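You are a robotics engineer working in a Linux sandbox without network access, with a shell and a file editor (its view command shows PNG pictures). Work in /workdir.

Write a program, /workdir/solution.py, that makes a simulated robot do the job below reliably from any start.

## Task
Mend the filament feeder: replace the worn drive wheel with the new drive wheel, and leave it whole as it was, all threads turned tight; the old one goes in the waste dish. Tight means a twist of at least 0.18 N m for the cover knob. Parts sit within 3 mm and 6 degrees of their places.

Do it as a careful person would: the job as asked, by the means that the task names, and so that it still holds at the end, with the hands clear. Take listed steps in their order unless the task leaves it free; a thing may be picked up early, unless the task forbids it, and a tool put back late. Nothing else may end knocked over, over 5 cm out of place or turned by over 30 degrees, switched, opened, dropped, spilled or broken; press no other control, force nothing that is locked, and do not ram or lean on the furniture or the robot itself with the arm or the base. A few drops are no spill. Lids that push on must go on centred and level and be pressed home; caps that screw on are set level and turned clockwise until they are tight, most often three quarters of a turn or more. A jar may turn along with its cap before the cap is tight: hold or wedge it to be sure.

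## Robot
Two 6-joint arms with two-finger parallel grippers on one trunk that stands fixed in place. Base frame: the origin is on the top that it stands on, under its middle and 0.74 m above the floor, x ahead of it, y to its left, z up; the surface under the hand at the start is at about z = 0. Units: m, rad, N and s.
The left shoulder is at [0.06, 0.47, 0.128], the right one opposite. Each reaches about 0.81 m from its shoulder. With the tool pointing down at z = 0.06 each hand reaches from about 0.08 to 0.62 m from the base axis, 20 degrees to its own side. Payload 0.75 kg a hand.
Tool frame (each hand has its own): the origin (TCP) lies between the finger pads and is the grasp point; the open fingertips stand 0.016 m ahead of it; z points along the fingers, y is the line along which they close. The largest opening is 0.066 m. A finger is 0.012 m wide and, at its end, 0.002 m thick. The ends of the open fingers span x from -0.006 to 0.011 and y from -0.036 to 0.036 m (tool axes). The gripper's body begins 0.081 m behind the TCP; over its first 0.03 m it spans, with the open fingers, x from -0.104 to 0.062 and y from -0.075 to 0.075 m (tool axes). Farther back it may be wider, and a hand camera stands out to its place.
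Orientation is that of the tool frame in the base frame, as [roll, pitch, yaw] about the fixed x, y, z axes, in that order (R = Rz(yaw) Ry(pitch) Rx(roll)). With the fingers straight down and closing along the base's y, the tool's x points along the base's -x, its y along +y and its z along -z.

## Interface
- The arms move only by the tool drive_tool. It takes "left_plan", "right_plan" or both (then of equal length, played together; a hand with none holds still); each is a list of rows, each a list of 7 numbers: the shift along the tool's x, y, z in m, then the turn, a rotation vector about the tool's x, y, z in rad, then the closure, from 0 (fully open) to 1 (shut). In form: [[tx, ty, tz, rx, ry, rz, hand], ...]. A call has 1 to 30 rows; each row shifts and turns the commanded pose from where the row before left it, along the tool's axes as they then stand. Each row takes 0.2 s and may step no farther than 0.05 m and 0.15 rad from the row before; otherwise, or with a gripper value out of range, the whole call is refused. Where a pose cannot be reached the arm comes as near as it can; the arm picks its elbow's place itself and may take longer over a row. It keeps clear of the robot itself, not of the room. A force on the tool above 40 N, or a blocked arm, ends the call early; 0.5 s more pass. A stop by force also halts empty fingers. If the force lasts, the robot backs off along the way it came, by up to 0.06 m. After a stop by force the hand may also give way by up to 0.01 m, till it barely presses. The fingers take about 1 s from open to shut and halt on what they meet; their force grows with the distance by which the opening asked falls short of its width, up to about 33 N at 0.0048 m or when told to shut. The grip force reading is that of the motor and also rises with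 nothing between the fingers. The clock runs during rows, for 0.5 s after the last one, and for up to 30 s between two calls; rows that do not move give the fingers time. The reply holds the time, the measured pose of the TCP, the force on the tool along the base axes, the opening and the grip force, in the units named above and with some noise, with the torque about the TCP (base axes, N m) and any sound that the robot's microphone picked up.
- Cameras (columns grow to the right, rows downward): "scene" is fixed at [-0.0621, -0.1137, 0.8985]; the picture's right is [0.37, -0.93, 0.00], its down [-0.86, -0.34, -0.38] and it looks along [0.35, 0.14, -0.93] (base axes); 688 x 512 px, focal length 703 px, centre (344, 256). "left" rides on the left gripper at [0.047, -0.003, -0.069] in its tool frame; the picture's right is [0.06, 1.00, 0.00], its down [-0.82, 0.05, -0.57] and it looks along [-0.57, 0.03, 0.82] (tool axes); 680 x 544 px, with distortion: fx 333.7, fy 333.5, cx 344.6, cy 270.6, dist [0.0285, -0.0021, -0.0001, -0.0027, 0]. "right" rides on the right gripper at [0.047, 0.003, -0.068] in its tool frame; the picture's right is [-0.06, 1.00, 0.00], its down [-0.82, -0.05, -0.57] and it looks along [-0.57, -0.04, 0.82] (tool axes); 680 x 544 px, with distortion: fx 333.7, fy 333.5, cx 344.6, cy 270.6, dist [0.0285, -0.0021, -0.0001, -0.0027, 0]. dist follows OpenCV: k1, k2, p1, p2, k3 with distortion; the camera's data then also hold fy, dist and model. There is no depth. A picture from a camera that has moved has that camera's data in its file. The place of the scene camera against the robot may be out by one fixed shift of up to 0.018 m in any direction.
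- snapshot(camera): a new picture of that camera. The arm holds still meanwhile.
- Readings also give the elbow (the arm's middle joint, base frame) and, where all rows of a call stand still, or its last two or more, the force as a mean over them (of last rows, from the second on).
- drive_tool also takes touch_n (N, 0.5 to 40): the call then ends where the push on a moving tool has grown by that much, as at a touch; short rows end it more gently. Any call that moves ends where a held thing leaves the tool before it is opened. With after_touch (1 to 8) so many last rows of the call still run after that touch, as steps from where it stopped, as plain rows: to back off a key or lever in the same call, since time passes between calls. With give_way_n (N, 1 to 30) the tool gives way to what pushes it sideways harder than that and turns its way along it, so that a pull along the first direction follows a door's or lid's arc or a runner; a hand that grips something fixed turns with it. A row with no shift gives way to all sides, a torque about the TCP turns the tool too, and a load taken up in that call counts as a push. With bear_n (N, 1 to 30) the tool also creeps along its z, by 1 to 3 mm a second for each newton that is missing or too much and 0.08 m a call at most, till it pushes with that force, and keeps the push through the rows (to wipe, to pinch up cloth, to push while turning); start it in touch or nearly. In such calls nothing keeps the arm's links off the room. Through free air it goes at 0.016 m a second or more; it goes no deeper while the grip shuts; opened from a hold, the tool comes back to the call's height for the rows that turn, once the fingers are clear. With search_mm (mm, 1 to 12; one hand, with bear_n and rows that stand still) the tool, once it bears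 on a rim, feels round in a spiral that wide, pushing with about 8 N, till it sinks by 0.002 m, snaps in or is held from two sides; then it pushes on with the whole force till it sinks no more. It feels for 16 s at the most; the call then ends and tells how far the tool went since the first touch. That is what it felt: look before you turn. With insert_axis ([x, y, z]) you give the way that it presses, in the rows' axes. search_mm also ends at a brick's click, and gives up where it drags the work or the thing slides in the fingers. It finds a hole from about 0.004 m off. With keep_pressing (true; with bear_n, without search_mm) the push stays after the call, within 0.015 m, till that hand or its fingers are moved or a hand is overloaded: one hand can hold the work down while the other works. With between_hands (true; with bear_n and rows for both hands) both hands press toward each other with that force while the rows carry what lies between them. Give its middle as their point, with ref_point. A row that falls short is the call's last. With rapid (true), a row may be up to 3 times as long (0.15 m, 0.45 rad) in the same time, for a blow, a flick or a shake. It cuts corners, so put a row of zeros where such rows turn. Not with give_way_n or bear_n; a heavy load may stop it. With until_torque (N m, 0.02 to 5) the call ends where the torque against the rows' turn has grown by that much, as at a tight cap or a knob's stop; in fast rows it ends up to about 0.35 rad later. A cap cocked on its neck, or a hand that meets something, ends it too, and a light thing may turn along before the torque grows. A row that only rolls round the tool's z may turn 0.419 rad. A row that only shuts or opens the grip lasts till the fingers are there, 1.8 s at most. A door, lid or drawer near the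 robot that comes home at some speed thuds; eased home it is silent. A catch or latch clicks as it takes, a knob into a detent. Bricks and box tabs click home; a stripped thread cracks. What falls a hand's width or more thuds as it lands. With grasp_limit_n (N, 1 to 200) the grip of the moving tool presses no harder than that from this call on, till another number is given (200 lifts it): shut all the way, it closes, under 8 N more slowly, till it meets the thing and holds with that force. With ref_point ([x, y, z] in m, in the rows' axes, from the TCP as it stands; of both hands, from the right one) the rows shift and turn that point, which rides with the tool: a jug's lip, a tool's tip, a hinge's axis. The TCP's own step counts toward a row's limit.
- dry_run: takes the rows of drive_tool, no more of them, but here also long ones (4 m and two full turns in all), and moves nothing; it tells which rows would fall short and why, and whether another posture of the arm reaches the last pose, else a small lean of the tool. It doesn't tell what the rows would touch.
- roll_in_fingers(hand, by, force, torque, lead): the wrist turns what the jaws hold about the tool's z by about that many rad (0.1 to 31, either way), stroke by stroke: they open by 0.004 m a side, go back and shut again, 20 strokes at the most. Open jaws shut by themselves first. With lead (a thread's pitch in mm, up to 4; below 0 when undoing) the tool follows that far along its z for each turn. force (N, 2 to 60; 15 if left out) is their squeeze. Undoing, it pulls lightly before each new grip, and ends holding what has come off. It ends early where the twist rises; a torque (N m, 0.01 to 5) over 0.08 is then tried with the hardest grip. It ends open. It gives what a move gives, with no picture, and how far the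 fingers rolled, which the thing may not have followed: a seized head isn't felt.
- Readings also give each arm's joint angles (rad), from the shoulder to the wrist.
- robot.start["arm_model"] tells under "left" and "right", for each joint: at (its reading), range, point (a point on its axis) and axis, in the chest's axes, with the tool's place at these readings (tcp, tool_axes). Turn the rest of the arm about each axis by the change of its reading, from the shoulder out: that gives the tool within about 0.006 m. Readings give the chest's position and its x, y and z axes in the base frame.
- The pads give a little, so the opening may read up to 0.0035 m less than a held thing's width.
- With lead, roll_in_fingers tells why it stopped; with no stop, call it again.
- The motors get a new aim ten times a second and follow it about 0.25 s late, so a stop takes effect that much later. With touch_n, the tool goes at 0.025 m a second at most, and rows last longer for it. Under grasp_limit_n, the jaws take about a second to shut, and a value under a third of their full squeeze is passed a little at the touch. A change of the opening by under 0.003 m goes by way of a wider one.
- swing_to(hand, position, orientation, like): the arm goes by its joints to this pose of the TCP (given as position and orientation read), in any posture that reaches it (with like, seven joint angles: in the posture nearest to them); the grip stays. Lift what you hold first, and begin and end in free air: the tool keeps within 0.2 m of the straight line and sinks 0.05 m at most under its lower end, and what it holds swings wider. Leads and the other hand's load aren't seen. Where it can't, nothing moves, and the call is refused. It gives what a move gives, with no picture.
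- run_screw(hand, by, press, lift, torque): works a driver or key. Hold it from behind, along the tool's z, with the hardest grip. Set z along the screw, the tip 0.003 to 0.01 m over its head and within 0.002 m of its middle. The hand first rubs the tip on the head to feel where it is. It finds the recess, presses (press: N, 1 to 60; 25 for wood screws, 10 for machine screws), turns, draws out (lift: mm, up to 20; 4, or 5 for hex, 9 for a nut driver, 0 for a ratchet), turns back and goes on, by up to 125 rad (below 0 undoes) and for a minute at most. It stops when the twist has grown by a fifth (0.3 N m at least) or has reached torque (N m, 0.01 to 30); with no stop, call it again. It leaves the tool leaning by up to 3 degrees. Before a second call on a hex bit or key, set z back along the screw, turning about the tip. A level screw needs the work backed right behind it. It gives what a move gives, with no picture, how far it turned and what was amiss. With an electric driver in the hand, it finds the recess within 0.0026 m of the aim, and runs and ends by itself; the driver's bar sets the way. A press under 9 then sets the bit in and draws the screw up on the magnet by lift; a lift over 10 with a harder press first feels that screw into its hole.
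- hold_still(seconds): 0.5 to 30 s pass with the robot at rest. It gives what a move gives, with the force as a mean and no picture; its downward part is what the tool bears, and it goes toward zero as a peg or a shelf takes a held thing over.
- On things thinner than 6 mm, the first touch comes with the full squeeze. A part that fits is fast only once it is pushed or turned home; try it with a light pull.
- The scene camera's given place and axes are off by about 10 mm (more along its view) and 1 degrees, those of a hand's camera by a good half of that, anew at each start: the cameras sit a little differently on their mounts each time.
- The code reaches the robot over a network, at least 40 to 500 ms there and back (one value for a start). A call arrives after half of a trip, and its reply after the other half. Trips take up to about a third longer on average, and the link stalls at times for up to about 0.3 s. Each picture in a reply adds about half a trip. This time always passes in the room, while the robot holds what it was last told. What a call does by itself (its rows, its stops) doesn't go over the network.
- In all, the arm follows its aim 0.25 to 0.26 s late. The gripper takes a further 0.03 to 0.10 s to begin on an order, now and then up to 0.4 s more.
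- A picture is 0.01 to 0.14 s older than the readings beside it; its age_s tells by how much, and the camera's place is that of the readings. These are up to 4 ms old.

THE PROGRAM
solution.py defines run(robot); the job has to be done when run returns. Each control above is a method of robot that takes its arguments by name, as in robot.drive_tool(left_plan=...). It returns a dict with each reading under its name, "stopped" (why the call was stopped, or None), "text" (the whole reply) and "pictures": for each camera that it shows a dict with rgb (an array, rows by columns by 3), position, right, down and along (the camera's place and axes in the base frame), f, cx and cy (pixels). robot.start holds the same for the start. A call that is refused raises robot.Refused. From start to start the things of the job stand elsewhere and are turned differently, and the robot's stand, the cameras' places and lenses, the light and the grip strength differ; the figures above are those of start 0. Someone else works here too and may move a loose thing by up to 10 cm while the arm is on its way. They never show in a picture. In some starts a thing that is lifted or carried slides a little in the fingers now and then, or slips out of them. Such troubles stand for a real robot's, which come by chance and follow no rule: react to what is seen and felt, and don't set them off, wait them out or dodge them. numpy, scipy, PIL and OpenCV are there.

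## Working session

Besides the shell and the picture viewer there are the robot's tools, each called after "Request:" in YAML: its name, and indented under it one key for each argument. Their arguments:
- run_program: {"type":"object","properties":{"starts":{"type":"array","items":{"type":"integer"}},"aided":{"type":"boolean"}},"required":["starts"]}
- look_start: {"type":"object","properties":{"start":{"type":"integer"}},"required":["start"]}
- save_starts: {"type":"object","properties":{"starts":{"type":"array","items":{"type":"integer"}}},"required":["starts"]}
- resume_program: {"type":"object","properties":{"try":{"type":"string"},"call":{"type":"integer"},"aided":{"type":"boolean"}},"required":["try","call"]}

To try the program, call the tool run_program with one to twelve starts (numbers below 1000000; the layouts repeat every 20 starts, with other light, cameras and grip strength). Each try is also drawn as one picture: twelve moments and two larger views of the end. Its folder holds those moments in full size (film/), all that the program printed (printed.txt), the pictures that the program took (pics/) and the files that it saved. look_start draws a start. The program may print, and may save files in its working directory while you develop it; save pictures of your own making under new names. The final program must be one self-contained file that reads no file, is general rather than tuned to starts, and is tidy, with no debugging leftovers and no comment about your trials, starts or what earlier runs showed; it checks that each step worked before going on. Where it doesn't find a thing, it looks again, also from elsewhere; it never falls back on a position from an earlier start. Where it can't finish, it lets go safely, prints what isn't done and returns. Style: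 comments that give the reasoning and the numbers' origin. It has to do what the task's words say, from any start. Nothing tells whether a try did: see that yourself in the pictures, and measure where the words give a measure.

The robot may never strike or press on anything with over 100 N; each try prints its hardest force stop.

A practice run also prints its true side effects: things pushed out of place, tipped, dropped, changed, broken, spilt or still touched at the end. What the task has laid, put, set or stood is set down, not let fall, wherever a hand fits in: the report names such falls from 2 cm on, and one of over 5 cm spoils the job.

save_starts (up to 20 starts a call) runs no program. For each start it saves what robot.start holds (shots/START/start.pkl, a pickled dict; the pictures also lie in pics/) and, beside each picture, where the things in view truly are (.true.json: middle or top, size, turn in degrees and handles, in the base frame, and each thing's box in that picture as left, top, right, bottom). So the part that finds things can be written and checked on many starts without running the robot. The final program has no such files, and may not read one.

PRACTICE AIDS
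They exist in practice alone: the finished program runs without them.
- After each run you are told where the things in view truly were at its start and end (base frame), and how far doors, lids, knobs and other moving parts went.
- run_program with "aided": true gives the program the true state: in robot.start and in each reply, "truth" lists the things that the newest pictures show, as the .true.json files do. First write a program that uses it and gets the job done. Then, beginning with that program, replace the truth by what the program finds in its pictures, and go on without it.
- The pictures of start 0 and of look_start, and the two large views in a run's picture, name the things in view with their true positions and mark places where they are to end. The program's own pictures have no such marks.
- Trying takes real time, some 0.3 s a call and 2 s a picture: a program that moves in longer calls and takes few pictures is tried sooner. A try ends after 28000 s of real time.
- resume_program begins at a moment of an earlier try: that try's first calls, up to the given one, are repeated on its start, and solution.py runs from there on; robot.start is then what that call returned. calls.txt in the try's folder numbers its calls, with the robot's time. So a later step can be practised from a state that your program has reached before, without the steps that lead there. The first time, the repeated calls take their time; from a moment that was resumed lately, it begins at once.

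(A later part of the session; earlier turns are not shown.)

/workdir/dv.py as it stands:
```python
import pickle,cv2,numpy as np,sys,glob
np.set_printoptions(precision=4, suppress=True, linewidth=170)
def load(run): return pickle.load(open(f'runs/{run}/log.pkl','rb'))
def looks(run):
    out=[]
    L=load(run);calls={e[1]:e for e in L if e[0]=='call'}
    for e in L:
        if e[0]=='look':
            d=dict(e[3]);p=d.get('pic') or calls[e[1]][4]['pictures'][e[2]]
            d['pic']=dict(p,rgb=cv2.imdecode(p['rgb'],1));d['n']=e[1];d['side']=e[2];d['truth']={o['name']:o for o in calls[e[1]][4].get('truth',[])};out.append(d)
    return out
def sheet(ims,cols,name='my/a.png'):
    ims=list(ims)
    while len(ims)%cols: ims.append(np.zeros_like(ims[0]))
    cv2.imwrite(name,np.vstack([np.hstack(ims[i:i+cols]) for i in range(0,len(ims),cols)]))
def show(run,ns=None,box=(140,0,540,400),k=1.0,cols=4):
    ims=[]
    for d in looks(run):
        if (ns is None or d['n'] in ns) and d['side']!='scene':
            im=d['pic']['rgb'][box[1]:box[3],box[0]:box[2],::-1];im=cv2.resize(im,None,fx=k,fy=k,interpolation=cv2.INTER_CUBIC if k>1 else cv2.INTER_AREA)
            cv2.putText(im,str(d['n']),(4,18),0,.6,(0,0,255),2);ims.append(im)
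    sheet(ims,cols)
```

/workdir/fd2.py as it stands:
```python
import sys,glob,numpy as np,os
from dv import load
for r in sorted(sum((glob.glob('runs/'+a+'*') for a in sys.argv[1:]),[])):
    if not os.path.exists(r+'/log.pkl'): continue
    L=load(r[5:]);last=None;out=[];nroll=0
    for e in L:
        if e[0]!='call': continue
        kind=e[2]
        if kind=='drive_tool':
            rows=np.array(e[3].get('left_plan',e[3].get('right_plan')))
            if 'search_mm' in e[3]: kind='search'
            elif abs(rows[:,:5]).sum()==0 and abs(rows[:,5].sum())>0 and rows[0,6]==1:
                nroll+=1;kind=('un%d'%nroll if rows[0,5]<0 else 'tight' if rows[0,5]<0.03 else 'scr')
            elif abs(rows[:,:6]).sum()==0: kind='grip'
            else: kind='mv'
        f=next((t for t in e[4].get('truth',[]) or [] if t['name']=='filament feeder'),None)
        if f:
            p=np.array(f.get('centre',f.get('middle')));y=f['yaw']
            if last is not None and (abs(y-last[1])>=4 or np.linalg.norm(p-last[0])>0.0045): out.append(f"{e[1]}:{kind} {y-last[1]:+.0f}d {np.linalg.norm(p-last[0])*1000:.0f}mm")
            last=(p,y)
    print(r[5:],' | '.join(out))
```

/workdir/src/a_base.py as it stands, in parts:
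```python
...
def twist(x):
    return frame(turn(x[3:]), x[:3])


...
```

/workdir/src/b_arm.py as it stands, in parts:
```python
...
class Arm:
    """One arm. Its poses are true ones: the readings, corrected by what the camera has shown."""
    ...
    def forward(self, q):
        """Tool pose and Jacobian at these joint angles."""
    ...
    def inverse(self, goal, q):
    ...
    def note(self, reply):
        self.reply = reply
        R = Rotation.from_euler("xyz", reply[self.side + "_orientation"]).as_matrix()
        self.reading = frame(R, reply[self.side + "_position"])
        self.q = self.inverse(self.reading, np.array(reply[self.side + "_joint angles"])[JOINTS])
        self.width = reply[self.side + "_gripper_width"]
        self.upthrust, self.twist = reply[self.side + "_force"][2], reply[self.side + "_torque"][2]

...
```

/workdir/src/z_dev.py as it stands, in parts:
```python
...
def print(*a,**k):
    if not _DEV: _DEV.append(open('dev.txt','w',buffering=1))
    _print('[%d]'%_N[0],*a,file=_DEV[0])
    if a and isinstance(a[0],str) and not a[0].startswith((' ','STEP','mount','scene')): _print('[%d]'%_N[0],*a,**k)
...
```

```bash
cd /workdir; cat src/a_base.py
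```

```text
from contextlib import suppress
from copy import copy
from functools import cache, cached_property
from itertools import product

import cv2
import numpy as np
from scipy.spatial import ConvexHull
from scipy.spatial.transform import Rotation

inv, norm = np.linalg.inv, np.linalg.norm


class Trouble(Exception):
    """A step could not be done."""


# ------------------------------------------------------------------ frames

def frame(rotation=None, position=(0, 0, 0)):
    T = np.eye(4)
    T[:3, 3] = position
    if rotation is not None:
        T[:3, :3] = rotation
    return T


def shift(x=0.0, y=0.0, z=0.0):
    return frame(None, (x, y, z))


def turn(rotvec):
    return Rotation.from_rotvec(rotvec).as_matrix()


def rotvec(R):
    return Rotation.from_matrix(R).as_rotvec()


def yaw_turn(angle):
    return turn([0, 0, angle])


def twist(x):
    return frame(turn(x[3:]), x[:3])


def apply(T, points):
    return np.asarray(points, float) @ T[:3, :3].T + T[:3, 3]


def wrap(angle):
    return (angle + np.pi) % (2 * np.pi) - np.pi


def standing(position, yaw=0.0):
    return frame(yaw_turn(yaw), position)


def yaw_of(T):
    return np.arctan2(T[1, 0], T[0, 0])


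def upright(T, height):
    """The standing pose that agrees with T at this height over its foot."""
    return standing(apply(T, (0, 0, height)) - (0, 0, height), yaw_of(T))


def hanging(position, heading):
    """Tool pose with the fingers straight down and the camera looking toward `heading`."""
    return frame(yaw_turn(heading) @ np.diag([-1.0, 1.0, -1.0]), position)


def heading_of(T):
    return np.arctan2(-T[0, 1], T[1, 1])


def tilt_of(T):
    """The angle between a frame's z axis and the plumb line."""
    return np.arccos(min(1.0, abs(T[2, 2])))


def dip_of(T):
    """The angle between a frame's z axis and straight down."""
    return np.arccos(np.clip(-T[2, 2], -1, 1))


def tipped(T, R, pivot):
    """A pose, turned by R about a point."""
    return frame(R, pivot - R @ pivot) @ T


def turned(T, angles):
    return [T @ standing((0, 0, 0), angle) for angle in angles]


# ------------------------------------------------------------------ shapes

def line(a, b, step=0.0012, vague=0.0):
    """Rows of points along a straight edge: place, tangent, and by how much light may shift the edge."""
    a, b = np.array(a, float), np.array(b, float)
    n = max(1, round(norm(b - a) / step))
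    points = a + ((np.arange(n) + 0.5) / n)[:, None] * (b - a)
    return np.c_[points, np.tile([*(b - a) / norm(b - a), vague], (n, 1))]


class Mark:
    """A closed line on a surface, given by its corners in millimetres."""

    def __init__(self, corners, vague=0.0):
        self.corners = np.asarray(corners) / 1000
        self.edges = np.vstack([line(a, b, vague=vague / 1000)
                                for a, b in zip(self.corners, np.roll(self.corners, 1, 0))])

    def shows(self, eye):
        return self.edges

    def hides(self, points, eye):
        return np.zeros(len(points), bool)

    def gap_to(self, points):
        return np.inf


class Solid:
    """A convex body, given by its corners in millimetres.

    One that isn't `drawn` only hides things; one without `rims` shows only its rounded sides.
    """

    def __init__(self, *corners, vague=0.0, drawn=True, rims=True):
        self.corners = np.vstack(corners) / 1000
        hull = ConvexHull(self.corners)
        self.planes = np.unique(hull.equations.round(7), axis=0)
        edges, faces = [], []
        for i, (triangle, neighbours) in enumerate(zip(hull.simplices, hull.neighbors)):
            for k, j in enumerate(neighbours):
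                if i < j and hull.equations[i, :3] @ hull.equations[j, :3] < 0.9999:
                    edges.append(line(*self.corners[np.delete(triangle, k)], vague=vague / 1000))
                    faces += [hull.equations[[i, j], :3]] * len(edges[-1])
        self.edges, self.faces = np.vstack(edges), np.array(faces)
        self.sharp = (self.faces[:, 0] * self.faces[:, 1]).sum(1) < 0.6
        self.drawn = drawn & (rims | ~self.sharp)

    def shows(self, eye):
        """Its outline, and the sharp edges that face the eye."""
        facing = np.einsum("nkj,nj->nk", self.faces, eye - self.edges[:, :3]) > 0
        return self.edges[self.drawn & ((facing[:, 0] != facing[:, 1]) | (facing[:, 0] & self.sharp))]

    def hides(self, points, eye):
        """Which points have this body, less a skin of 0.1 mm, between them and the eye."""
        out = points @ self.planes[:, :3].T + self.planes[:, 3] + 0.0001
        gain = self.planes[:, :3] @ eye + self.planes[:, 3] + 0.0001 - out
        cross = -out / np.where(gain == 0, 1e-12, gain)
        return np.where(gain < 0, cross, 0).max(1).clip(0) < np.where(gain >= 0, cross, 1).min(1)

    def gap_to(self, points):
        """How far the nearest of these points lies outside, at the least."""
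        return (points @ self.planes[:, :3].T + self.planes[:, 3]).max(-1).min()


def seen_edges(shape, T):
    """The edges of a shape (a list of solids and marks) that a camera sees, T being its pose there."""
    eye = inv(T)[:3, 3]
    edges = np.vstack([piece.shows(eye) for piece in shape])
    return edges[~np.any([piece.hides(edges[:, :3], eye) for piece in shape], axis=0)]


def corners_of(shape):
    return np.vstack([piece.corners for piece in shape])


def ring(x, y, z, radius, n=None):
    """The corners of a level polygon; with n left out, enough of them to pass for a circle."""
    n = n or int(10 + 2.5 * radius)
    a = np.arange(n) / n * 2 * np.pi
    return np.c_[x + radius * np.cos(a), y + radius * np.sin(a), np.full(n, z)]


def block(xs, ys, zs, **options):
    return Solid([(x, y, z) for x in xs for y in ys for z in zs], **options)


def cylinder(x, y, zs, radius, **options):
    return Solid(*[ring(x, y, z, radius) for z in zs], **options)


# ------------------------------------------------------------------ pictures

SEARCH_BLUR = 2.0   # pixels
# Hues in degrees, once the table is taken for grey; they keep within 15 degrees in any light.
RED, YELLOW, GREEN, TEAL, ANY = 0, 42, 125, 182, None


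class View:
    """One picture with its lens model; `pose` is the camera's pose in the base frame."""

    def __init__(self, picture):
        self.img = cv2.GaussianBlur(picture["rgb"].astype(np.float32), (0, 0), 0.8)
        self.focal = np.array([picture["f"], picture.get("fy", picture["f"])], float)
        self.centre = np.array([picture["cx"], picture["cy"]], float)
        self.dist = np.array(picture.get("dist", np.zeros(5)), float)
        axes = np.array([picture["right"], picture["down"], picture["along"]], float).T
        self.pose = frame(Rotation.from_matrix(axes).as_matrix(), picture["position"])
        self.clear = np.zeros(self.img.shape[:2], np.uint8)     # 1 where nothing is in the way
        self.clear[4:-4, 4:-4] = 1

    @cached_property
    def slopes(self):
        """How clearly the colour changes at each pixel, from 0 to 1, in each of six directions."""
        smooth = cv2.GaussianBlur(self.img, (0, 0), SEARCH_BLUR)
        gx, gy = (cv2.Sobel(smooth, -1, *d, scale=1 / 8) for d in ((1, 0), (0, 1)))
        slopes = np.array([norm(np.cos(a) * gx + np.sin(a) * gy, axis=2) for a in np.arange(6) * np.pi / 6])
        return slopes / (slopes + 4)

    def pixel(self, P):
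        """Pixels of points given in the camera's frame."""
        depth = np.maximum(P[..., 2], 0.005)
        x, y = P[..., 0] / depth, P[..., 1] / depth
        k1, k2, p1, p2, k3 = self.dist
        r = np.minimum(x * x + y * y, 4)
        g = 1 + r * (k1 + r * (k2 + r * k3))
        bent = [x * g + 2 * p1 * x * y + p2 * (r + 2 * x * x),
                y * g + p1 * (r + 2 * y * y) + 2 * p2 * x * y]
        return np.stack(bent, -1) * self.focal + self.centre

    def on_level(self, pixels, z):
        """Where these pixels' rays meet the height z."""
        K = np.array([[self.focal[0], 0, self.centre[0]], [0, self.focal[1], self.centre[1]], [0, 0, 1]])
        flat = cv2.undistortPoints(np.asarray(pixels, float).reshape(-1, 1, 2), K, self.dist).reshape(-1, 2)
        rays = np.c_[flat, np.ones(len(flat))] @ self.pose[:3, :3].T
        return self.pose[:3, 3] + rays * ((z - self.pose[2, 3]) / rays[:, 2])[:, None]

    @cached_property
    def tints(self):
        """Hue, saturation and brightness of each pixel against the table, the palest large surface."""
        top = self.img.max(2)
        pale = top - self.img.min(2) < 0.25 * top
        table = np.median(self.img[pale & (top >= np.median(top[pale]))], axis=0)
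        return cv2.split(cv2.cvtColor(self.img / table, cv2.COLOR_RGB2HSV))

    def coloured(self, hue):
        hues, saturation, brightness = self.tints
        tolerance, least = {RED: (11, 0.42), YELLOW: (18, 0.35)}.get(hue, (24, 0.2))
        return (np.abs((hues - hue + 180) % 360 - 180) < tolerance) & (saturation > least) & (brightness > 0.15)

    def silhouette(self, points, margin=0):
        """The pixels within the convex hull of these points, or up to `margin` pixels outside it."""
        hull = cv2.convexHull(self.pixel(apply(inv(self.pose), points)).round().astype(np.int32))
        inside = cv2.fillConvexPoly(np.zeros_like(self.clear), hull, 1)
        return cv2.dilate(inside, np.ones((2 * margin + 1,) * 2)) > 0

    def block_out(self, points):
        self.clear[self.silhouette(points, 4)] = 0

    def without(self, shape, T, z):
        """This picture less the edges of a shape at the pose T, and less its pieces that reach above z."""
        view, lines, seen = copy(self), np.zeros_like(self.clear), inv(self.pose) @ T
        lines[self.index(self.pixel(apply(seen, seen_edges(shape, seen)[:, :3])))] = 1
        view.clear = self.clear * (cv2.dilate(lines, np.ones((7, 7))) == 0)
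        for corners in (apply(T, piece.corners) for piece in shape):
            if corners[:, 2].max() > z:
                view.block_out(corners)
        return view

    def share_of(self, hue, points):
        """How much of what is in sight within the hull of these points has this hue, glare aside."""
        glare = (self.tints[2] > 1) & ~self.coloured(hue)
        inside = self.silhouette(points) & (self.clear > 0) & ~glare
        return self.coloured(hue)[inside].sum() / max(1, inside.sum())

    def index(self, pixels):
        columns, rows = np.moveaxis(pixels.round().astype(int), -1, 0)
        return rows.clip(0, self.clear.shape[0] - 1), columns.clip(0, self.clear.shape[1] - 1)


def sample(img, pixels):
    return cv2.remap(img, pixels[..., 0].astype(np.float32), pixels[..., 1].astype(np.float32),
                     cv2.INTER_CUBIC, borderMode=cv2.BORDER_REPLICATE)


def edge_pixels(view, T, edges):
    """Pixels of edge points, with the edge's direction and normal in the picture."""
    P = apply(T, edges[:, :3])
    at = view.pixel(P)
    along = view.pixel(P + 1e-4 * edges[:, 3:6] @ T[:3, :3].T) - at
    along /= norm(along, axis=1)[:, None] + 1e-12
    return at, along, np.c_[along[:, 1], -along[:, 0]]


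def seek_edges(view, T, edges, reach):
    """For each model point, the nearest clear step in colour within `reach` pixels across the edge."""
    at, along, across = edge_pixels(view, T, edges)
    steps = np.arange(-reach - 1, reach + 1.01, 0.5)
    probes = at[:, None] + steps[None, :, None] * across[:, None]
    profile = sum(sample(view.img, probes + k * along[:, None]) for k in (-1, 0, 1)) / 3
    slope = norm(profile[:, 2:] - profile[:, :-2], axis=2) * view.clear[view.index(probes[:, 1:-1])]
    before, here, after, steps = slope[:, :-2], slope[:, 1:-1], slope[:, 2:], steps[2:-2]
    peaks = here * ((here >= before) & (here > after) & (before * after > 0))
    # Strength counts only up to a point, so that a glaring edge doesn't draw its faint neighbour to it.
    best = np.arange(len(at)), (peaks / (peaks + 15) * np.exp(-0.5 * (steps / reach) ** 2)).argmax(1)
    vertex = 0.5 * (before[best] - after[best]) / (before[best] - 2 * here[best] + after[best] - 1e-9)
    offset = steps[best[1]] + 0.5 * np.clip(vertex, -1, 1)
    return at + offset[:, None] * across, across, peaks[best]


def fit_edges(view, guess, model, reaches, spread, least=0.5):
    """Refine a guess of a thing's pose in the camera's frame till its edges lie on the picture's.

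    model(T) gives the edges in sight; `spread` holds the three shifts and three turns by which
    the guess may be off. Returns the pose and the share of the edges that were found in place.
    A few edges fit anywhere, so the share shrinks where less than the part `least` of them shows.
    """
    T, x, prior = guess, np.zeros(6), 1 / np.array(spread) ** 2
    for reach in reaches:
        edges = model(T)
        shown = view.clear[view.index(view.pixel(apply(T, edges[:, :3])))] > 0
        edges = edges[shown]
        if len(edges) < 30:
            return T, 0.0
        found, across, strength = seek_edges(view, T, edges, reach)
        seen = strength > 5     # grey levels a pixel; the grain stays below this
        blur = np.hypot(0.5, edges[:, 6] * view.focal[0] / apply(T, edges[:, :3])[:, 2])

        def misfit(x):
            return ((view.pixel(apply(guess @ twist(x), edges[:, :3])) - found) * across).sum(1)

        for k in range(4):
            r = misfit(x)
            J = np.array([(misfit(x + 1e-6 * e) - r) / 1e-6 for e in np.eye(6)]).T
            # Neighbouring points err alike, so ten of them count for one.
            weight = seen / (10 * blur ** 2) / (1 + (r / np.maximum(1.3 * blur, reach / (2 + k))) ** 2) ** 2
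            x = x - np.linalg.solve(J.T @ (J * weight[:, None]) + np.diag(prior),
                                    J.T @ (weight * r) + prior * x)
        T = guess @ twist(x)
    return T, np.average(seen & (np.abs(misfit(x)) < 2 * blur), weights=1 / blur) * min(1, shown.mean() / least)


def match(view, guesses, shape, span, spread, least=0.5):
    """Fit a shape that lies up to `span` aside of one of these poses.

    A grid of poses is scored by the picture's slopes across the shape's edges, and the best few
    are refined. Returns the pose and the share of the edges that were found in place.
    """
    eye, slopes, scored = inv(view.pose), np.where(view.clear, view.slopes, 0.3), []
    for T in eye @ np.array(guesses):
        # Grid steps of two blur widths in the picture leave no edge farther than one from a grid pose.
        middle = apply(T, corners_of(shape)).mean(0)
        step = 2 * SEARCH_BLUR * max(0.05, middle[2], 0.6 * norm(middle)) / view.focal[0]
        side = np.arange(-np.ceil(span / step), np.ceil(span / step) + 1) * step
        offsets = np.stack(np.meshgrid(side, side, [0.0]), -1).reshape(-1, 3) @ eye[:3, :3].T
        edges = seen_edges(shape, T)
        edges = edges[::len(edges) // 300 + 1]
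        across = edge_pixels(view, T, edges)[2]
        way = np.round(np.arctan2(across[:, 1], across[:, 0]) / np.pi * 6).astype(int) % 6
        points = apply(T, edges[:, :3])
        score = np.concatenate([slopes[(way, *view.index(view.pixel(points + chunk[:, None])))].mean(1)
                                for chunk in np.array_split(offsets, len(offsets) // 500 + 1)])
        scored += [(score[k], shift(*offsets[k]) @ T) for k in np.argsort(score)[-2:]]
    best = [T for _, T in sorted(scored, key=lambda pair: -pair[0])]
    starts = ((best[0], (14, 10, 7, 4, 3, 2)), (best[0], (6, 4, 3, 2)), (best[1], (6, 4, 3, 2)),
              (eye @ guesses[0], (4, 3, 2, 2)))
    T, share = best_of(fit_edges(view, T, lambda T: seen_edges(shape, T), reaches, spread, least)
                       for T, reaches in starts)
    return view.pose @ T, share


def best_of(fits):
    return max(fits, key=lambda fit: fit[1], default=(None, 0.0))


def patches(view, hue, z, hidden=False):
    """The patches of one hue, laid out at the height z: (pose, length, width) of each."""
    if hue is ANY:      # no hue to go by: whatever is lighter or darker than what lies round it
        brightness, reach = view.tints[2], int(0.06 * view.focal[0] / (view.pose[2, 3] - z)) | 1
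        around = cv2.medianBlur(np.clip(100 * brightness, 1, 255).astype(np.uint8), min(reach, 201)) / 100
        mask = (brightness < 0.78 * around) | (brightness > 1.3 * around)
    else:
        mask = view.coloured(hue)
    mask = cv2.morphologyEx(np.where(hidden, 0, mask * view.clear), cv2.MORPH_OPEN, np.ones((2, 2)))
    mask = cv2.morphologyEx(mask, cv2.MORPH_CLOSE, np.ones((3, 3)))
    found = []
    for outline in cv2.findContours(mask, cv2.RETR_EXTERNAL, cv2.CHAIN_APPROX_SIMPLE)[0]:
        if cv2.contourArea(outline) >= 12:
            flat = view.on_level(cv2.convexHull(outline), z)[:, :2]
            middle, (length, width), angle = cv2.minAreaRect(flat.astype(np.float32))
            yaw = np.radians(angle) + (np.pi / 2 if width > length else 0)
            found.append((standing((*middle, 0), yaw), max(length, width), min(length, width)))
    return found
```

```bash
cd /workdir; cat > kp.py <<'E'
"""kp.py RUN [a b]: real command (integrated rows) against joint torques from the force readings"""
import sys
from dv import load
exec(open('src/a_base.py').read()+open('src/b_arm.py').read())
np.set_printoptions(precision=3,suppress=True,linewidth=200)
def trace(run):
    L=load(run)
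    class R: start=dict(L[0][1],pictures={k:dict(p,rgb=cv2.imdecode(p['rgb'],1)) for k,p in L[0][1]['pictures'].items()})
    arms={s:Arm(R,s) for s in('left','right')};C={s:arms[s].reading for s in arms};out=[]
    for e in L:
        if e[0]!='call' or e[2]=='snapshot': continue
        side='left' if 'left_plan' in e[3] or e[3].get('hand')=='left' else 'right';a=arms[side];o=e[4];a.note(o)
        rows=np.array(e[3].get(side+'_plan',[[0]*7]),float)
        for r in rows: C[side]=C[side]@twist(r[:6])
        if o['stopped'] or e[2]=='swing_to' or 'bear_n' in e[3]: C[side]=a.reading
        try: qc=a.inverse(C[side],a.q)
        except Trouble: continue
        J=a.forward(a.q)[1];tau=-J.T@np.r_[o[side+'_force'],o[side+'_torque']]
        out.append((e[1],side,rows,a.q.copy(),qc-a.q,tau,J,a.reading.copy(),o))
    return out
if __name__=='__main__':
    T=trace(sys.argv[1])
    if len(sys.argv)>2:
        for n,s,rows,q,sl,tau,J,P,o in T:
            if int(sys.argv[2])<=n<=int(sys.argv[3]): print(n,len(rows),(rows[:,:3].sum(0)*1000).round(1),rows[:,5].sum().round(2),round(rows[-1,6],2),'z %.1f'%(P[2,3]*1000),'sl',sl*1000,'tau',tau, 'Jz',J[2,1:4])
    for s in('left','right'):
        X=np.array([t[4] for t in T if t[1]==s]);Y=np.array([t[5] for t in T if t[1]==s])
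        if len(X)<20: continue
        for j in range(6):
            k=np.polyfit(X[:,j],Y[:,j],1);print(s,j,k,'res',np.std(Y[:,j]-np.polyval(k,X[:,j])).round(3),'tau sd',Y[:,j].std().round(3))
E
python3 kp.py 045_start659 100 180
```

```text
100 2 [0. 0. 0.] 0.0 0.42 z 104.9 sl [ -2.215 -23.278  12.039   1.412  -3.858  -3.207] tau [-0.256  0.32   1.233 -0.123  1.188 -0.001] Jz [-0.56  -0.302  0.001]
101 9 [0. 0. 0.] 3.14 0.42 z 106.9 sl [ -2.841 -22.021  16.39    1.879 -11.426   1.545] tau [-0.568 -2.332 -3.103 -0.145 -2.001  0.021] Jz [-0.559 -0.301  0.001]
103 2 [2.1 1.2 5.5] 0.01 0.42 z 111.8 sl [ 0.988  3.083  4.209  1.33  -3.454  4.702] tau [ 0.312 -1.744 -3.508  0.053 -2.959  0.048] Jz [-0.56  -0.302  0.001]
104 2 [0. 0. 0.] 0.0 1.0 z 111.7 sl [ 1.037  1.906  6.091  3.055 -6.811  4.847] tau [ 0.843  3.295  1.697  0.233 -0.051  0.02 ] Jz [-0.559 -0.301  0.001]
105 2 [-1.3 -1.3 -4.9] -0.0 1.0 z 111.7 sl [ -2.304 -12.94   17.313   2.032 -12.975   1.434] tau [-0.208  6.12   5.645 -0.142  2.67   0.02 ] Jz [-0.559 -0.301  0.001]
106 9 [0. 0. 0.] -3.14 1.0 z 112.2 sl [-3.596 -7.195  8.283  3.318 -6.262 -6.15 ] tau [-0.203  1.066  0.251 -0.022 -0.27  -0.068] Jz [-0.559 -0.302  0.001]
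107 2 [-0.7 -0.1 -4.3] -0.0 1.0 z 112.3 sl [ -1.57  -16.523  11.624   0.435  -7.673  -3.376] tau [ 0.067  3.354  4.04  -0.11   2.506 -0.083] Jz [-0.559 -0.302  0.001]
108 2 [0. 0. 0.] 0.0 0.42 z 110.6 sl [ -1.393 -18.084   8.861   2.854  -4.795  -2.061] tau [-0.121  1.665  3.176 -0.056  2.501  0.028] Jz [-0.559 -0.302  0.   ]
109 9 [0. 0. 0.] 3.14 0.42 z 114.3 sl [ -1.189 -15.541  16.461   1.699 -11.088   8.47 ] tau [-0.371 -1.245 -1.955 -0.046 -1.446  0.041] Jz [-0.559 -0.302  0.   ]
111 2 [-1.3  0.3 10.2] 0.02 0.42 z 113.1 sl [ -3.071  17.163 -14.613   4.781  11.63    0.416] tau [-0.327  1.761  1.334 -0.077  0.365  0.019] Jz [-0.559 -0.303  0.002]
112 2 [0. 0. 0.] 0.0 1.0 z 112.1 sl [ -3.289  15.346 -14.538   5.741   9.489   0.256] tau [-0.096  1.761 -0.457 -0.037 -1.512 -0.009] Jz [-0.559 -0.302  0.002]
113 2 [ 0.6 -1.  -4. ] -0.0 1.0 z 112.1 sl [-1.641 -1.875  4.118  2.795 -0.567 -2.143] tau [0.509 1.972 1.288 0.149 0.29  0.   ] Jz [-0.559 -0.302  0.002]
114 9 [0. 0. 0.] -3.14 1.0 z 112.6 sl [ -2.781  -8.573  18.246  -0.31  -11.78  -10.965] tau [-0.716  3.984  2.402 -0.236  0.307 -0.02 ] Jz [-0.559 -0.301  0.002]
115 2 [-0.9 -1.  -4.3] -0.0 1.0 z 112.7 sl [ -1.452 -11.805  10.301   0.871  -8.038  -4.071] tau [-0.017 -5.396 -5.856 -0.005 -3.318 -0.054] Jz [-0.559 -0.299  0.002]
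116 2 [0. 0. 0.] 0.0 0.42 z 116.8 sl [ -1.678 -13.788  27.714   1.622 -18.133  -4.39 ] tau [-0.747 -1.948 -3.852 -0.299 -3.283  0.033] Jz [-0.56  -0.3    0.002]
117 9 [0. 0. 0.] 3.14 0.42 z 113.5 sl [ -1.556 -11.642  12.662   0.112  -7.801   8.133] tau [ 0.168  1.795  2.473 -0.039  1.683 -0.003] Jz [-0.559 -0.3    0.002]
119 2 [0. 0. 0.] 0.0 1.0 z 113.1 sl [ -1.573 -11.419  10.928   2.082  -9.837   1.285] tau [-0.027 -0.03  -2.556 -0.084 -2.865  0.022] Jz [-0.559 -0.299  0.002]
120 2 [ 0.3 -0.8  3.3] 0.01 1.0 z 113.1 sl [-1.83  -3.543  7.232  3.135 -2.785  4.943] tau [ 0.459  0.497 -0.906  0.111 -1.216  0.054] Jz [-0.559 -0.299  0.002]
121 9 [0. 0. 0.] -3.14 1.0 z 113.1 sl [-0.427 -5.263 10.451  4.334 -4.936 -3.973] tau [ 0.319 -0.488 -2.978  0.111 -3.088 -0.056] Jz [-0.559 -0.299  0.002]
122 2 [ 1.2 -0.4 -3.8] 0.0 1.0 z 113.2 sl [ -1.978 -19.199  24.194   2.936 -18.313  -3.467] tau [-0.867 -2.316 -4.399 -0.278 -3.626 -0.045] Jz [-0.559 -0.296  0.001]
123 2 [0. 0. 0.] 0.0 0.42 z 111.1 sl [ -1.965 -21.955  22.358   4.896 -13.259  -3.244] tau [-0.27   1.389  2.743 -0.123  2.348  0.008] Jz [-0.56  -0.296  0.001]
124 9 [0. 0. 0.] 3.14 0.42 z 107.4 sl [ -1.496 -18.527   3.472  -0.163  -2.166   2.323] tau [ 0.335 -0.983 -0.411  0.193  0.167  0.03 ] Jz [-0.559 -0.296  0.002]
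126 2 [ 0.5  0.5 -7.4] -0.0 0.42 z 105.7 sl [ -2.092 -32.93   -0.161  -0.498  -1.527   1.856] tau [ 0.016  1.198  4.484  0.027  4.43  -0.021] Jz [-0.558 -0.297  0.003]
127 2 [-1.7  0.7 -6. ] 0.0 0.42 z 111.2 sl [ -5.711 -34.709   1.54    5.008  -2.595  -2.655] tau [ 0.285  0.386  3.142  0.011  3.392 -0.   ] Jz [-0.559 -0.3    0.002]
128 2 [0. 0. 0.] 0.0 1.0 z 111.5 sl [ -4.013 -32.809  -1.037   0.361  -4.07   -1.289] tau [-0.203 -0.922 -0.084  0.003  0.61  -0.035] Jz [-0.559 -0.3    0.003]
129 2 [ 1.1 -1.  12.3] 0.0 1.0 z 111.3 sl [ -2.992 -15.91    7.878   2.982  -8.143  -0.008] tau [-0.067  0.042  0.55  -0.064  0.641 -0.009] Jz [-0.559 -0.3    0.003]
130 9 [0. 0. 0.] -3.14 1.0 z 111.6 sl [ -2.069 -13.995   5.285   1.329  -4.709  -4.586] tau [-0.403  4.222  5.026 -0.097  3.097 -0.026] Jz [-0.559 -0.3    0.003]
131 2 [ 0.6 -0.7 -3.9] 0.0 1.0 z 118.2 sl [ -1.766 -14.183  14.675   0.793 -13.595  -3.772] tau [-0.552 -0.54  -0.921 -0.277 -0.829 -0.004] Jz [-0.56  -0.301  0.003]
132 2 [0. 0. 0.] 0.0 0.42 z 115.5 sl [ -1.457 -16.921  10.749   0.797  -6.937  -3.353] tau [0.166 1.706 2.972 0.006 2.33  0.004] Jz [-0.56  -0.301  0.003]
133 9 [0. 0. 0.] 3.14 0.42 z 116.0 sl [ -1.858 -14.594   8.118   3.158  -8.194   1.841] tau [0.125 0.672 1.401 0.053 1.223 0.02 ] Jz [-0.56  -0.301  0.003]
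135 2 [ 1.9 -1.  11.7] 0.06 0.42 z 113.8 sl [-1.487  8.53  -3.323  3.111  0.071  2.707] tau [ 0.275 -2.064 -4.118  0.107 -3.454 -0.029] Jz [-0.558 -0.3    0.003]
136 2 [0. 0. 0.] 0.0 1.0 z 113.6 sl [-1.549  7.1   -1.323  3.11  -0.497  2.635] tau [ 0.797  0.363 -1.658  0.282 -2.125  0.041] Jz [-0.559 -0.3    0.003]
137 2 [-0.9  0.8 -8.4] -0.0 1.0 z 113.7 sl [ -3.286 -10.384   3.617   3.043  -8.614   0.043] tau [-0.271  2.288  2.732 -0.154  1.558  0.003] Jz [-0.559 -0.3    0.003]
138 9 [0. 0. 0.] -3.14 1.0 z 113.7 sl [ 7.492 -9.824  2.615  9.802 -5.959 -3.048] tau [ 1.442 -2.262 -3.204  0.636 -2.253 -0.047] Jz [-0.559 -0.3    0.002]
139 2 [ 7.4  0.5 -4. ] 0.01 1.0 z 114.1 sl [ -2.366 -10.194  -8.376   1.823  -1.742  -0.443] tau [-0.826 -2.11  -2.605 -0.345 -1.62   0.002] Jz [-0.559 -0.3    0.001]
140 2 [0. 0. 0.] 0.0 0.42 z 113.8 sl [ -2.418 -10.499  -8.827   3.95    4.463  -2.325] tau [ 0.091  1.247  3.068 -0.     2.712 -0.033] Jz [-0.56  -0.301  0.001]
141 9 [0. 0. 0.] 3.14 0.42 z 118.8 sl [-2.231 -9.397  5.754  2.186 -2.447 10.045] tau [-0.013 -2.138 -2.778  0.03  -1.862  0.031] Jz [-0.561 -0.302  0.002]
143 2 [-0.7  1.9 -5.1] 0.0 0.42 z 124.1 sl [-2.32  -8.523  4.81   3.777 -7.074  5.941] tau [-0.323 -2.432 -3.684 -0.187 -2.787  0.018] Jz [-0.562 -0.304  0.001]
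144 3 [ -0.4  -0.2 -21.4] 0.01 0.42 z 151.8 sl [ -3.303  11.773 -12.471   3.474   8.867   8.895] tau [ 0.087 -2.667 -4.205  0.003 -3.674  0.058] Jz [-0.561 -0.301  0.001]
145 2 [ 19.6 -19.7 -15. ] -0.05 0.42 z 147.6 sl [  3.725 -29.355   0.17    2.651   0.091  -2.756] tau [ 0.231  1.694  4.779  0.011  4.186 -0.039] Jz [-0.54  -0.298  0.001]
146 2 [0. 0. 0.] 0.0 0.0 z 147.6 sl [  3.632 -30.346   1.944  -0.316  -1.293   2.826] tau [ 0.283  1.16   4.127  0.125  3.778 -0.03 ] Jz [-0.54  -0.298  0.002]
148 14 [ 121.4 -401.9  -13.8] -1.22 0.0 z 160.4 sl [ 24.554 -13.958   0.994 -15.766   7.078  26.968] tau [-0.141  0.128  2.63  -0.127  1.835  0.008] Jz [-0.239 -0.295  0.008]
150 14 [-150.6  384.7   29.3] 1.43 0.0 z 134.8 sl [  6.025  11.829 -15.038   0.888   4.369   8.236] tau [-0.012 -1.767 -3.254 -0.07  -3.289 -0.031] Jz [-0.557 -0.289  0.001]
152 2 [ -1.1 -10.8 -31. ] 0.0 0.0 z 144.9 sl [  3.512 -41.927  14.147  -2.174   0.917   6.415] tau [0.244 0.904 3.427 0.035 4.074 0.025] Jz [-0.551 -0.288  0.001]
153 4 [19.5  8.1 -3.7] -0.21 0.0 z 150.8 sl [  2.908 -32.118   2.914   1.485  -4.313  -1.644] tau [ 0.22  -2.147 -1.487  0.141 -0.376 -0.046] Jz [-0.555 -0.296  0.003]
156 3 [-5.3  0.8 20.7] 0.23 0.0 z 149.4 sl [ -1.798  -6.83   20.72    1.578 -11.247   2.809] tau [-0.029 -2.249 -3.873 -0.026 -3.64  -0.01 ] Jz [-0.558 -0.295  0.003]
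157 2 [0. 0. 0.] 0.0 0.42 z 148.4 sl [ -0.892  -9.663  22.687   1.572 -10.396   3.726] tau [ 0.184  1.729  1.575  0.047  0.841 -0.003] Jz [-0.559 -0.295  0.003]
158 2 [ 3.  -0.7 -9.8] -0.01 0.42 z 140.7 sl [  3.913 -49.503  38.523  -0.425 -22.286   1.789] tau [ 0.461  2.48   4.307  0.038  3.982 -0.04 ] Jz [-0.559 -0.295  0.003]
160 2 [ 0.3  0.3 14.1] -0.0 0.42 z 125.6 sl [  2.424 -47.049  30.212   1.863 -17.352  -0.377] tau [ 0.806  1.748  4.596  0.191  4.405 -0.001] Jz [-0.559 -0.3    0.002]
162 2 [-2.4 -0.5  8.1] 0.01 0.42 z 116.8 sl [ -3.378 -43.735  21.874   5.059 -14.584   1.182] tau [ 0.228  1.761  4.537  0.088  4.12  -0.021] Jz [-0.558 -0.301  0.003]
164 2 [-1.3  0.4 15. ] 0.0 0.42 z 109.2 sl [ -4.236 -23.276   8.587   3.159  -2.881  -0.947] tau [-0.108  1.486  3.368 -0.085  2.832 -0.003] Jz [-0.559 -0.302  0.003]
166 3 [ 0.   0.8 -7.3] 0.16 0.42 z 110.8 sl [ -2.518 -23.43  -10.023   3.299   5.929  11.012] tau [-0.622 -2.459 -1.935 -0.128 -0.598  0.025] Jz [-0.558 -0.301  0.004]
167 2 [0. 0. 0.] 0.0 1.0 z 115.9 sl [ -1.232 -23.124   6.346  -0.793  -4.864   4.663] tau [0.268 1.404 3.2   0.005 2.751 0.035] Jz [-0.559 -0.302  0.005]
168 2 [ 0.2  0.1 -4.5] 0.0 1.0 z 115.7 sl [ -1.623 -24.96   -5.764   1.613   3.767   5.151] tau [-0.088  2.045  4.735 -0.126  3.974  0.024] Jz [-0.558 -0.305  0.005]
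169 14 [0. 0. 0.] -1.26 1.0 z 122.4 sl [ -0.698 -23.303  13.396  -0.578 -10.794  -4.289] tau [ 0.06   0.188  1.383  0.033  1.383 -0.014] Jz [-0.559 -0.306  0.005]
170 2 [-0.5  0.1 -5.7] 0.0 1.0 z 128.0 sl [ -2.127 -22.087  10.894   1.709  -9.211  -2.975] tau [-0.006 -2.971 -2.989  0.074 -1.523 -0.053] Jz [-0.559 -0.306  0.005]
171 2 [0. 0. 0.] 0.0 0.42 z 122.8 sl [ -2.118 -21.985  -6.626   1.195   5.086  -2.661] tau [ 0.166  1.237  3.771 -0.008  3.469 -0.005] Jz [-0.559 -0.306  0.005]
172 5 [0. 0. 0.] 1.26 0.42 z 125.1 sl [ -1.117 -24.299   5.311  -0.013  -4.196   9.642] tau [-0.038  1.162  3.474  0.032  3.191  0.008] Jz [-0.559 -0.306  0.005]
174 2 [ 0.5 -2.5 22.4] -0.08 0.42 z 118.0 sl [ 4.426  5.91   0.065 -5.261  2.61  -1.776] tau [ 0.245 -0.582 -1.967  0.057 -1.903 -0.002] Jz [-0.558 -0.303  0.005]
175 2 [1.6 1.8 2.5] -0.01 0.42 z 114.0 sl [  3.372   9.387 -11.339  -1.973   4.299  -0.879] tau [-0.167 -2.443 -4.522 -0.01  -3.714  0.008] Jz [-0.559 -0.302  0.004]
176 2 [0. 0. 0.] 0.0 1.0 z 114.0 sl [ 3.26   8.027 -8.795 -2.172  1.105 -0.03 ] tau [-0.15  -0.033 -2.94  -0.097 -3.201 -0.153] Jz [-0.559 -0.302  0.004]
177 2 [-1.  -1.1 -5. ] 0.0 1.0 z 114.1 sl [  1.839 -10.235   8.832  -3.274  -6.837   0.517] tau [-0.291  4.459  4.656 -0.153  2.56  -0.042] Jz [-0.559 -0.302  0.004]
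178 9 [0. 0. 0.] -3.14 1.0 z 116.3 sl [0. 0. 0. 0. 0. 0.] tau [-0.131  1.132  1.871 -0.148  1.406 -0.024] Jz [-0.557 -0.3    0.006]
179 2 [-0.  0.  0.] -0.0 1.0 z 116.2 sl [ -0.746  -0.56    0.747   2.071  -0.617 -24.637] tau [-0.312  1.148  1.57  -0.161  1.063  0.018] Jz [-0.557 -0.3    0.005]
180 2 [0. 0. 0.] 0.0 0.42 z 117.1 sl [ -2.699  -1.168   4.865   1.099  -3.878 -30.749] tau [-0.5   -2.175 -3.398 -0.153 -2.502  0.005] Jz [-0.557 -0.3    0.006]
right 0 [30.787 -0.046] res 0.374 tau sd 0.394
right 1 [-17.829   0.093] res 2.438 tau sd 2.452
right 2 [40.145 -0.06 ] res 3.25 tau sd 3.297
right 3 [ 3.501 -0.044] res 0.143 tau sd 0.144
right 4 [-8.397  0.101] res 2.499 tau sd 2.5
right 5 [0.084 0.001] res 0.039 tau sd 0.039
```

```bash
cd /workdir; python3 fd2.py 027 034 035 043 044 045 2>&1 | cut -c1-260
```

```text
027_start201 
027_start204 
027_start205 
027_start206 
027_start208 
027_start209 
027_start212 
027_start214 
027_start215 26:un1 +5d 2mm
027_start216 
027_start217 451:scr -15d 4mm
027_start219 
034_start300 27:un1 +22d 8mm | 447:scr -4d 3mm
034_start301 
034_start302 
034_start303 
034_start307 
034_start308 
034_start310 
034_start311 
034_start312 
034_start313 
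034_start316 
034_start318 320:search +4d 4mm
035_start400 
035_start403 
035_start404 
035_start405 
035_start406 
035_start408 
035_start409 2205:mv -82d 34mm | 3792:mv -1d 5mm
035_start413 
035_start414 
035_start415 
035_start417 
035_start419 88:un12 +4d 1mm | 1141:mv +10d 8mm | 1259:mv -66d 40mm
043_start512 
043_start513 
043_start514 
043_start515 
043_start516 
043_start517 
043_start518 26:un1 +41d 12mm
043_start605 
043_start608 394:search +8d 7mm
043_start611 
043_start616 
044_start300 
044_start303 
044_start518 
044_start519 
044_start601 
044_start607 
044_start608 
044_start609 395:grip +4d 4mm
044_start610 
044_start613 
044_start619 458:scr -45d 12mm
044_start639 389:scr -41d 12mm | 436:scr -16d 4mm
045_start602 
045_start604 
045_start619 
045_start623 
045_start625 
045_start628 418:search -6d 10mm
045_start629 
045_start631 
045_start633 
045_start637 
045_start639 
045_start659 138:un14 -245d 39mm | 178:un16 -6d 11mm
```

```bash
cd /workdir; cat pv.py; python3 pv.py 045_start659 132 156
```

```text
"""pv.py RUN first last [crop] : sheet of the hand pictures of those calls (works without log.pkl)"""
import glob,os,json,sys
from PIL import Image, ImageDraw
run,a,b=sys.argv[1],int(sys.argv[2]),int(sys.argv[3])
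box=eval(sys.argv[4]) if len(sys.argv)>4 else (0,0,680,544)
calls=[l.split() for l in open(f'runs/{run}/calls.txt')]
snaps=[c for c in calls if c[3]=='snapshot']
pics=[p for p in sorted(glob.glob(f'runs/{run}/pics/*.png'),key=lambda p:int(os.path.basename(p).split('_')[0])) if not os.path.basename(p).startswith('000')]
sel=[(c,p) for c,p in zip(snaps[len(snaps)-len(pics):],pics) if a<=int(c[0])<=b]
W=450;H=int(W*(box[3]-box[1])/(box[2]-box[0]));n=min(4,len(sel))
im=Image.new('RGB',(W*n,H*((len(sel)+n-1)//n)))
for i,(c,p) in enumerate(sel):
    q=Image.open(p).crop(box).resize((W,H),Image.LANCZOS);ImageDraw.Draw(q).text((5,5),c[0],fill=(255,255,0));im.paste(q,((i%n)*W,(i//n)*H))
    print(c[0],c[1],os.path.basename(p),json.load(open(p[:-4]+'.json'))['position'])
im.save('my/a.png')
134 203.7 161_right.png [0.3418, 0.0054, 0.1845]
142 215.7 170_right.png [0.3486, 0.0052, 0.187]
147 222.4 176_right.png [0.3261, -0.0049, 0.216]
149 228.2 178_scene.png [0.089, 0.0498, 0.9252]
151 232.2 180_right.png [0.3669, 0.0007, 0.2028]
154 236.9 183_right.png [0.3437, 0.0011, 0.22]
155 238.3 184_right.png [0.3437, 0.0011, 0.2206]
```

View /workdir/my/a.png

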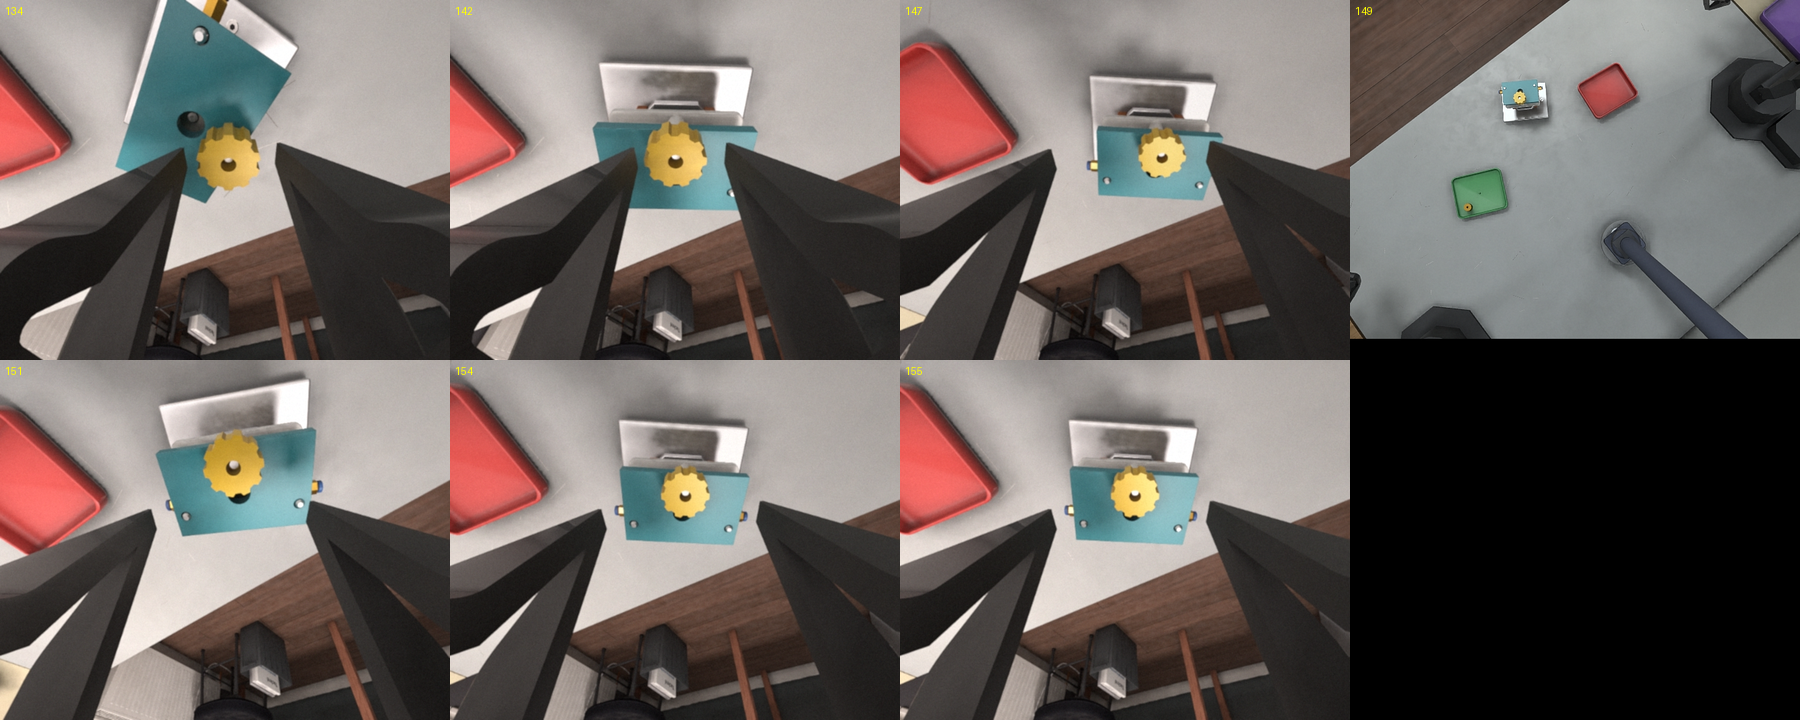

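```bash
cd /workdir; ls runs/045_start659 runs/044_start619; tail -5 runs/044_start619/printed.txt; tail -5 runs/045_start659/printed.txt; ls runs | tail -30; ls shots | head -30
```

```text
runs/044_start619:
calls.txt
dev.txt
film
film.png
log.pkl
pics
printed.txt
solution.py
states.pkl

runs/045_start659:
calls.txt
dev.txt
film
film.png
log.pkl
pics
printed.txt
solution.py
states.pkl
[461] Trouble: the feeder is not where it was.
[516] Done.
[192] Trouble: a place is beyond the right arm's reach.
[201] Trouble: a place is beyond the right arm's reach.
[210] Trouble: a place is beyond the right arm's reach.
[219] Giving up: a place is beyond the right arm's reach.
[221] Not done: the worn wheel is not in the waste dish; the new wheel is not on its seat; the knob has not been tightened.
043_start518
043_start519
043_start605
043_start608
043_start611
043_start616
044_start300
044_start303
044_start518
044_start519
044_start601
044_start607
044_start608
044_start609
044_start610
044_start613
044_start619
044_start639
045_start602
045_start604
045_start619
045_start623
045_start625
045_start628
045_start629
045_start631
045_start633
045_start637
045_start639
045_start659
0
1
10
11
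12
13
14
15
16
17
18
19
2
3
4
5
6
7
8
9
```

```bash
cd /workdir; python3 - <<'E'
import json,glob,numpy as np
for s in range(20):
    t=json.load(open(glob.glob(f'shots/{s}/pics/*scene.true.json')[0]))
    t=t if isinstance(t,list) else t.get('things',t)
    d={x['name']:x for x in t}
    f=d['filament feeder'];k=d['cover knob'];c=lambda x:np.array(x.get('centre',x.get('middle')))
    sp=lambda p:[round(float(np.hypot(p[0]-.06,p[1]-y)),3) for y in(.47,-.47)]
    print(s,c(f),f['yaw'],'feeder',sp(c(f)),'knob',sp(c(k)))
E
```

```text
0 [0.204 0.061 0.05 ] 53.0 feeder [0.434, 0.55] knob [0.451, 0.542]
1 [ 0.211 -0.014  0.05 ] 120.0 feeder [0.507, 0.48] knob [0.503, 0.495]
2 [ 0.209 -0.031  0.05 ] 59.0 feeder [0.523, 0.464] knob [0.538, 0.459]
3 [ 0.167 -0.008  0.05 ] 99.0 feeder [0.49, 0.474] knob [0.492, 0.482]
4 [0.148 0.016 0.05 ] 72.0 feeder [0.462, 0.494] knob [0.473, 0.491]
5 [0.173 0.004 0.05 ] -46.0 feeder [0.48, 0.487] knob [0.49, 0.47]
6 [ 0.356 -0.095  0.05 ] 88.0 feeder [0.638, 0.478] knob [0.648, 0.49]
7 [ 0.214 -0.014  0.05 ] 118.0 feeder [0.508, 0.481] knob [0.505, 0.496]
8 [0.145 0.    0.05 ] -54.0 feeder [0.478, 0.478] knob [0.487, 0.463]
9 [ 0.346 -0.071  0.05 ] 90.0 feeder [0.612, 0.491] knob [0.622, 0.503]
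10 [ 0.233 -0.06   0.05 ] 49.0 feeder [0.558, 0.445] knob [0.576, 0.438]
11 [0.326 0.031 0.05 ] -50.0 feeder [0.513, 0.567] knob [0.517, 0.548]
12 [ 0.228 -0.024  0.05 ] 139.0 feeder [0.522, 0.477] knob [0.511, 0.496]
13 [ 0.36  -0.088  0.05 ] 72.0 feeder [0.634, 0.486] knob [0.648, 0.493]
14 [ 0.277 -0.024  0.05 ] 58.0 feeder [0.54, 0.496] knob [0.557, 0.494]
15 [ 0.251 -0.042  0.05 ] 101.0 feeder [0.546, 0.469] knob [0.55, 0.481]
16 [ 0.229 -0.051  0.05 ] 39.0 feeder [0.548, 0.452] knob [0.567, 0.442]
17 [ 0.136 -0.071  0.05 ] 72.0 feeder [0.546, 0.406] knob [0.556, 0.403]
18 [ 0.308 -0.013  0.05 ] 108.0 feeder [0.543, 0.52] knob [0.547, 0.535]
19 [ 0.367 -0.028  0.05 ] 122.0 feeder [0.585, 0.538] knob [0.585, 0.558]
```

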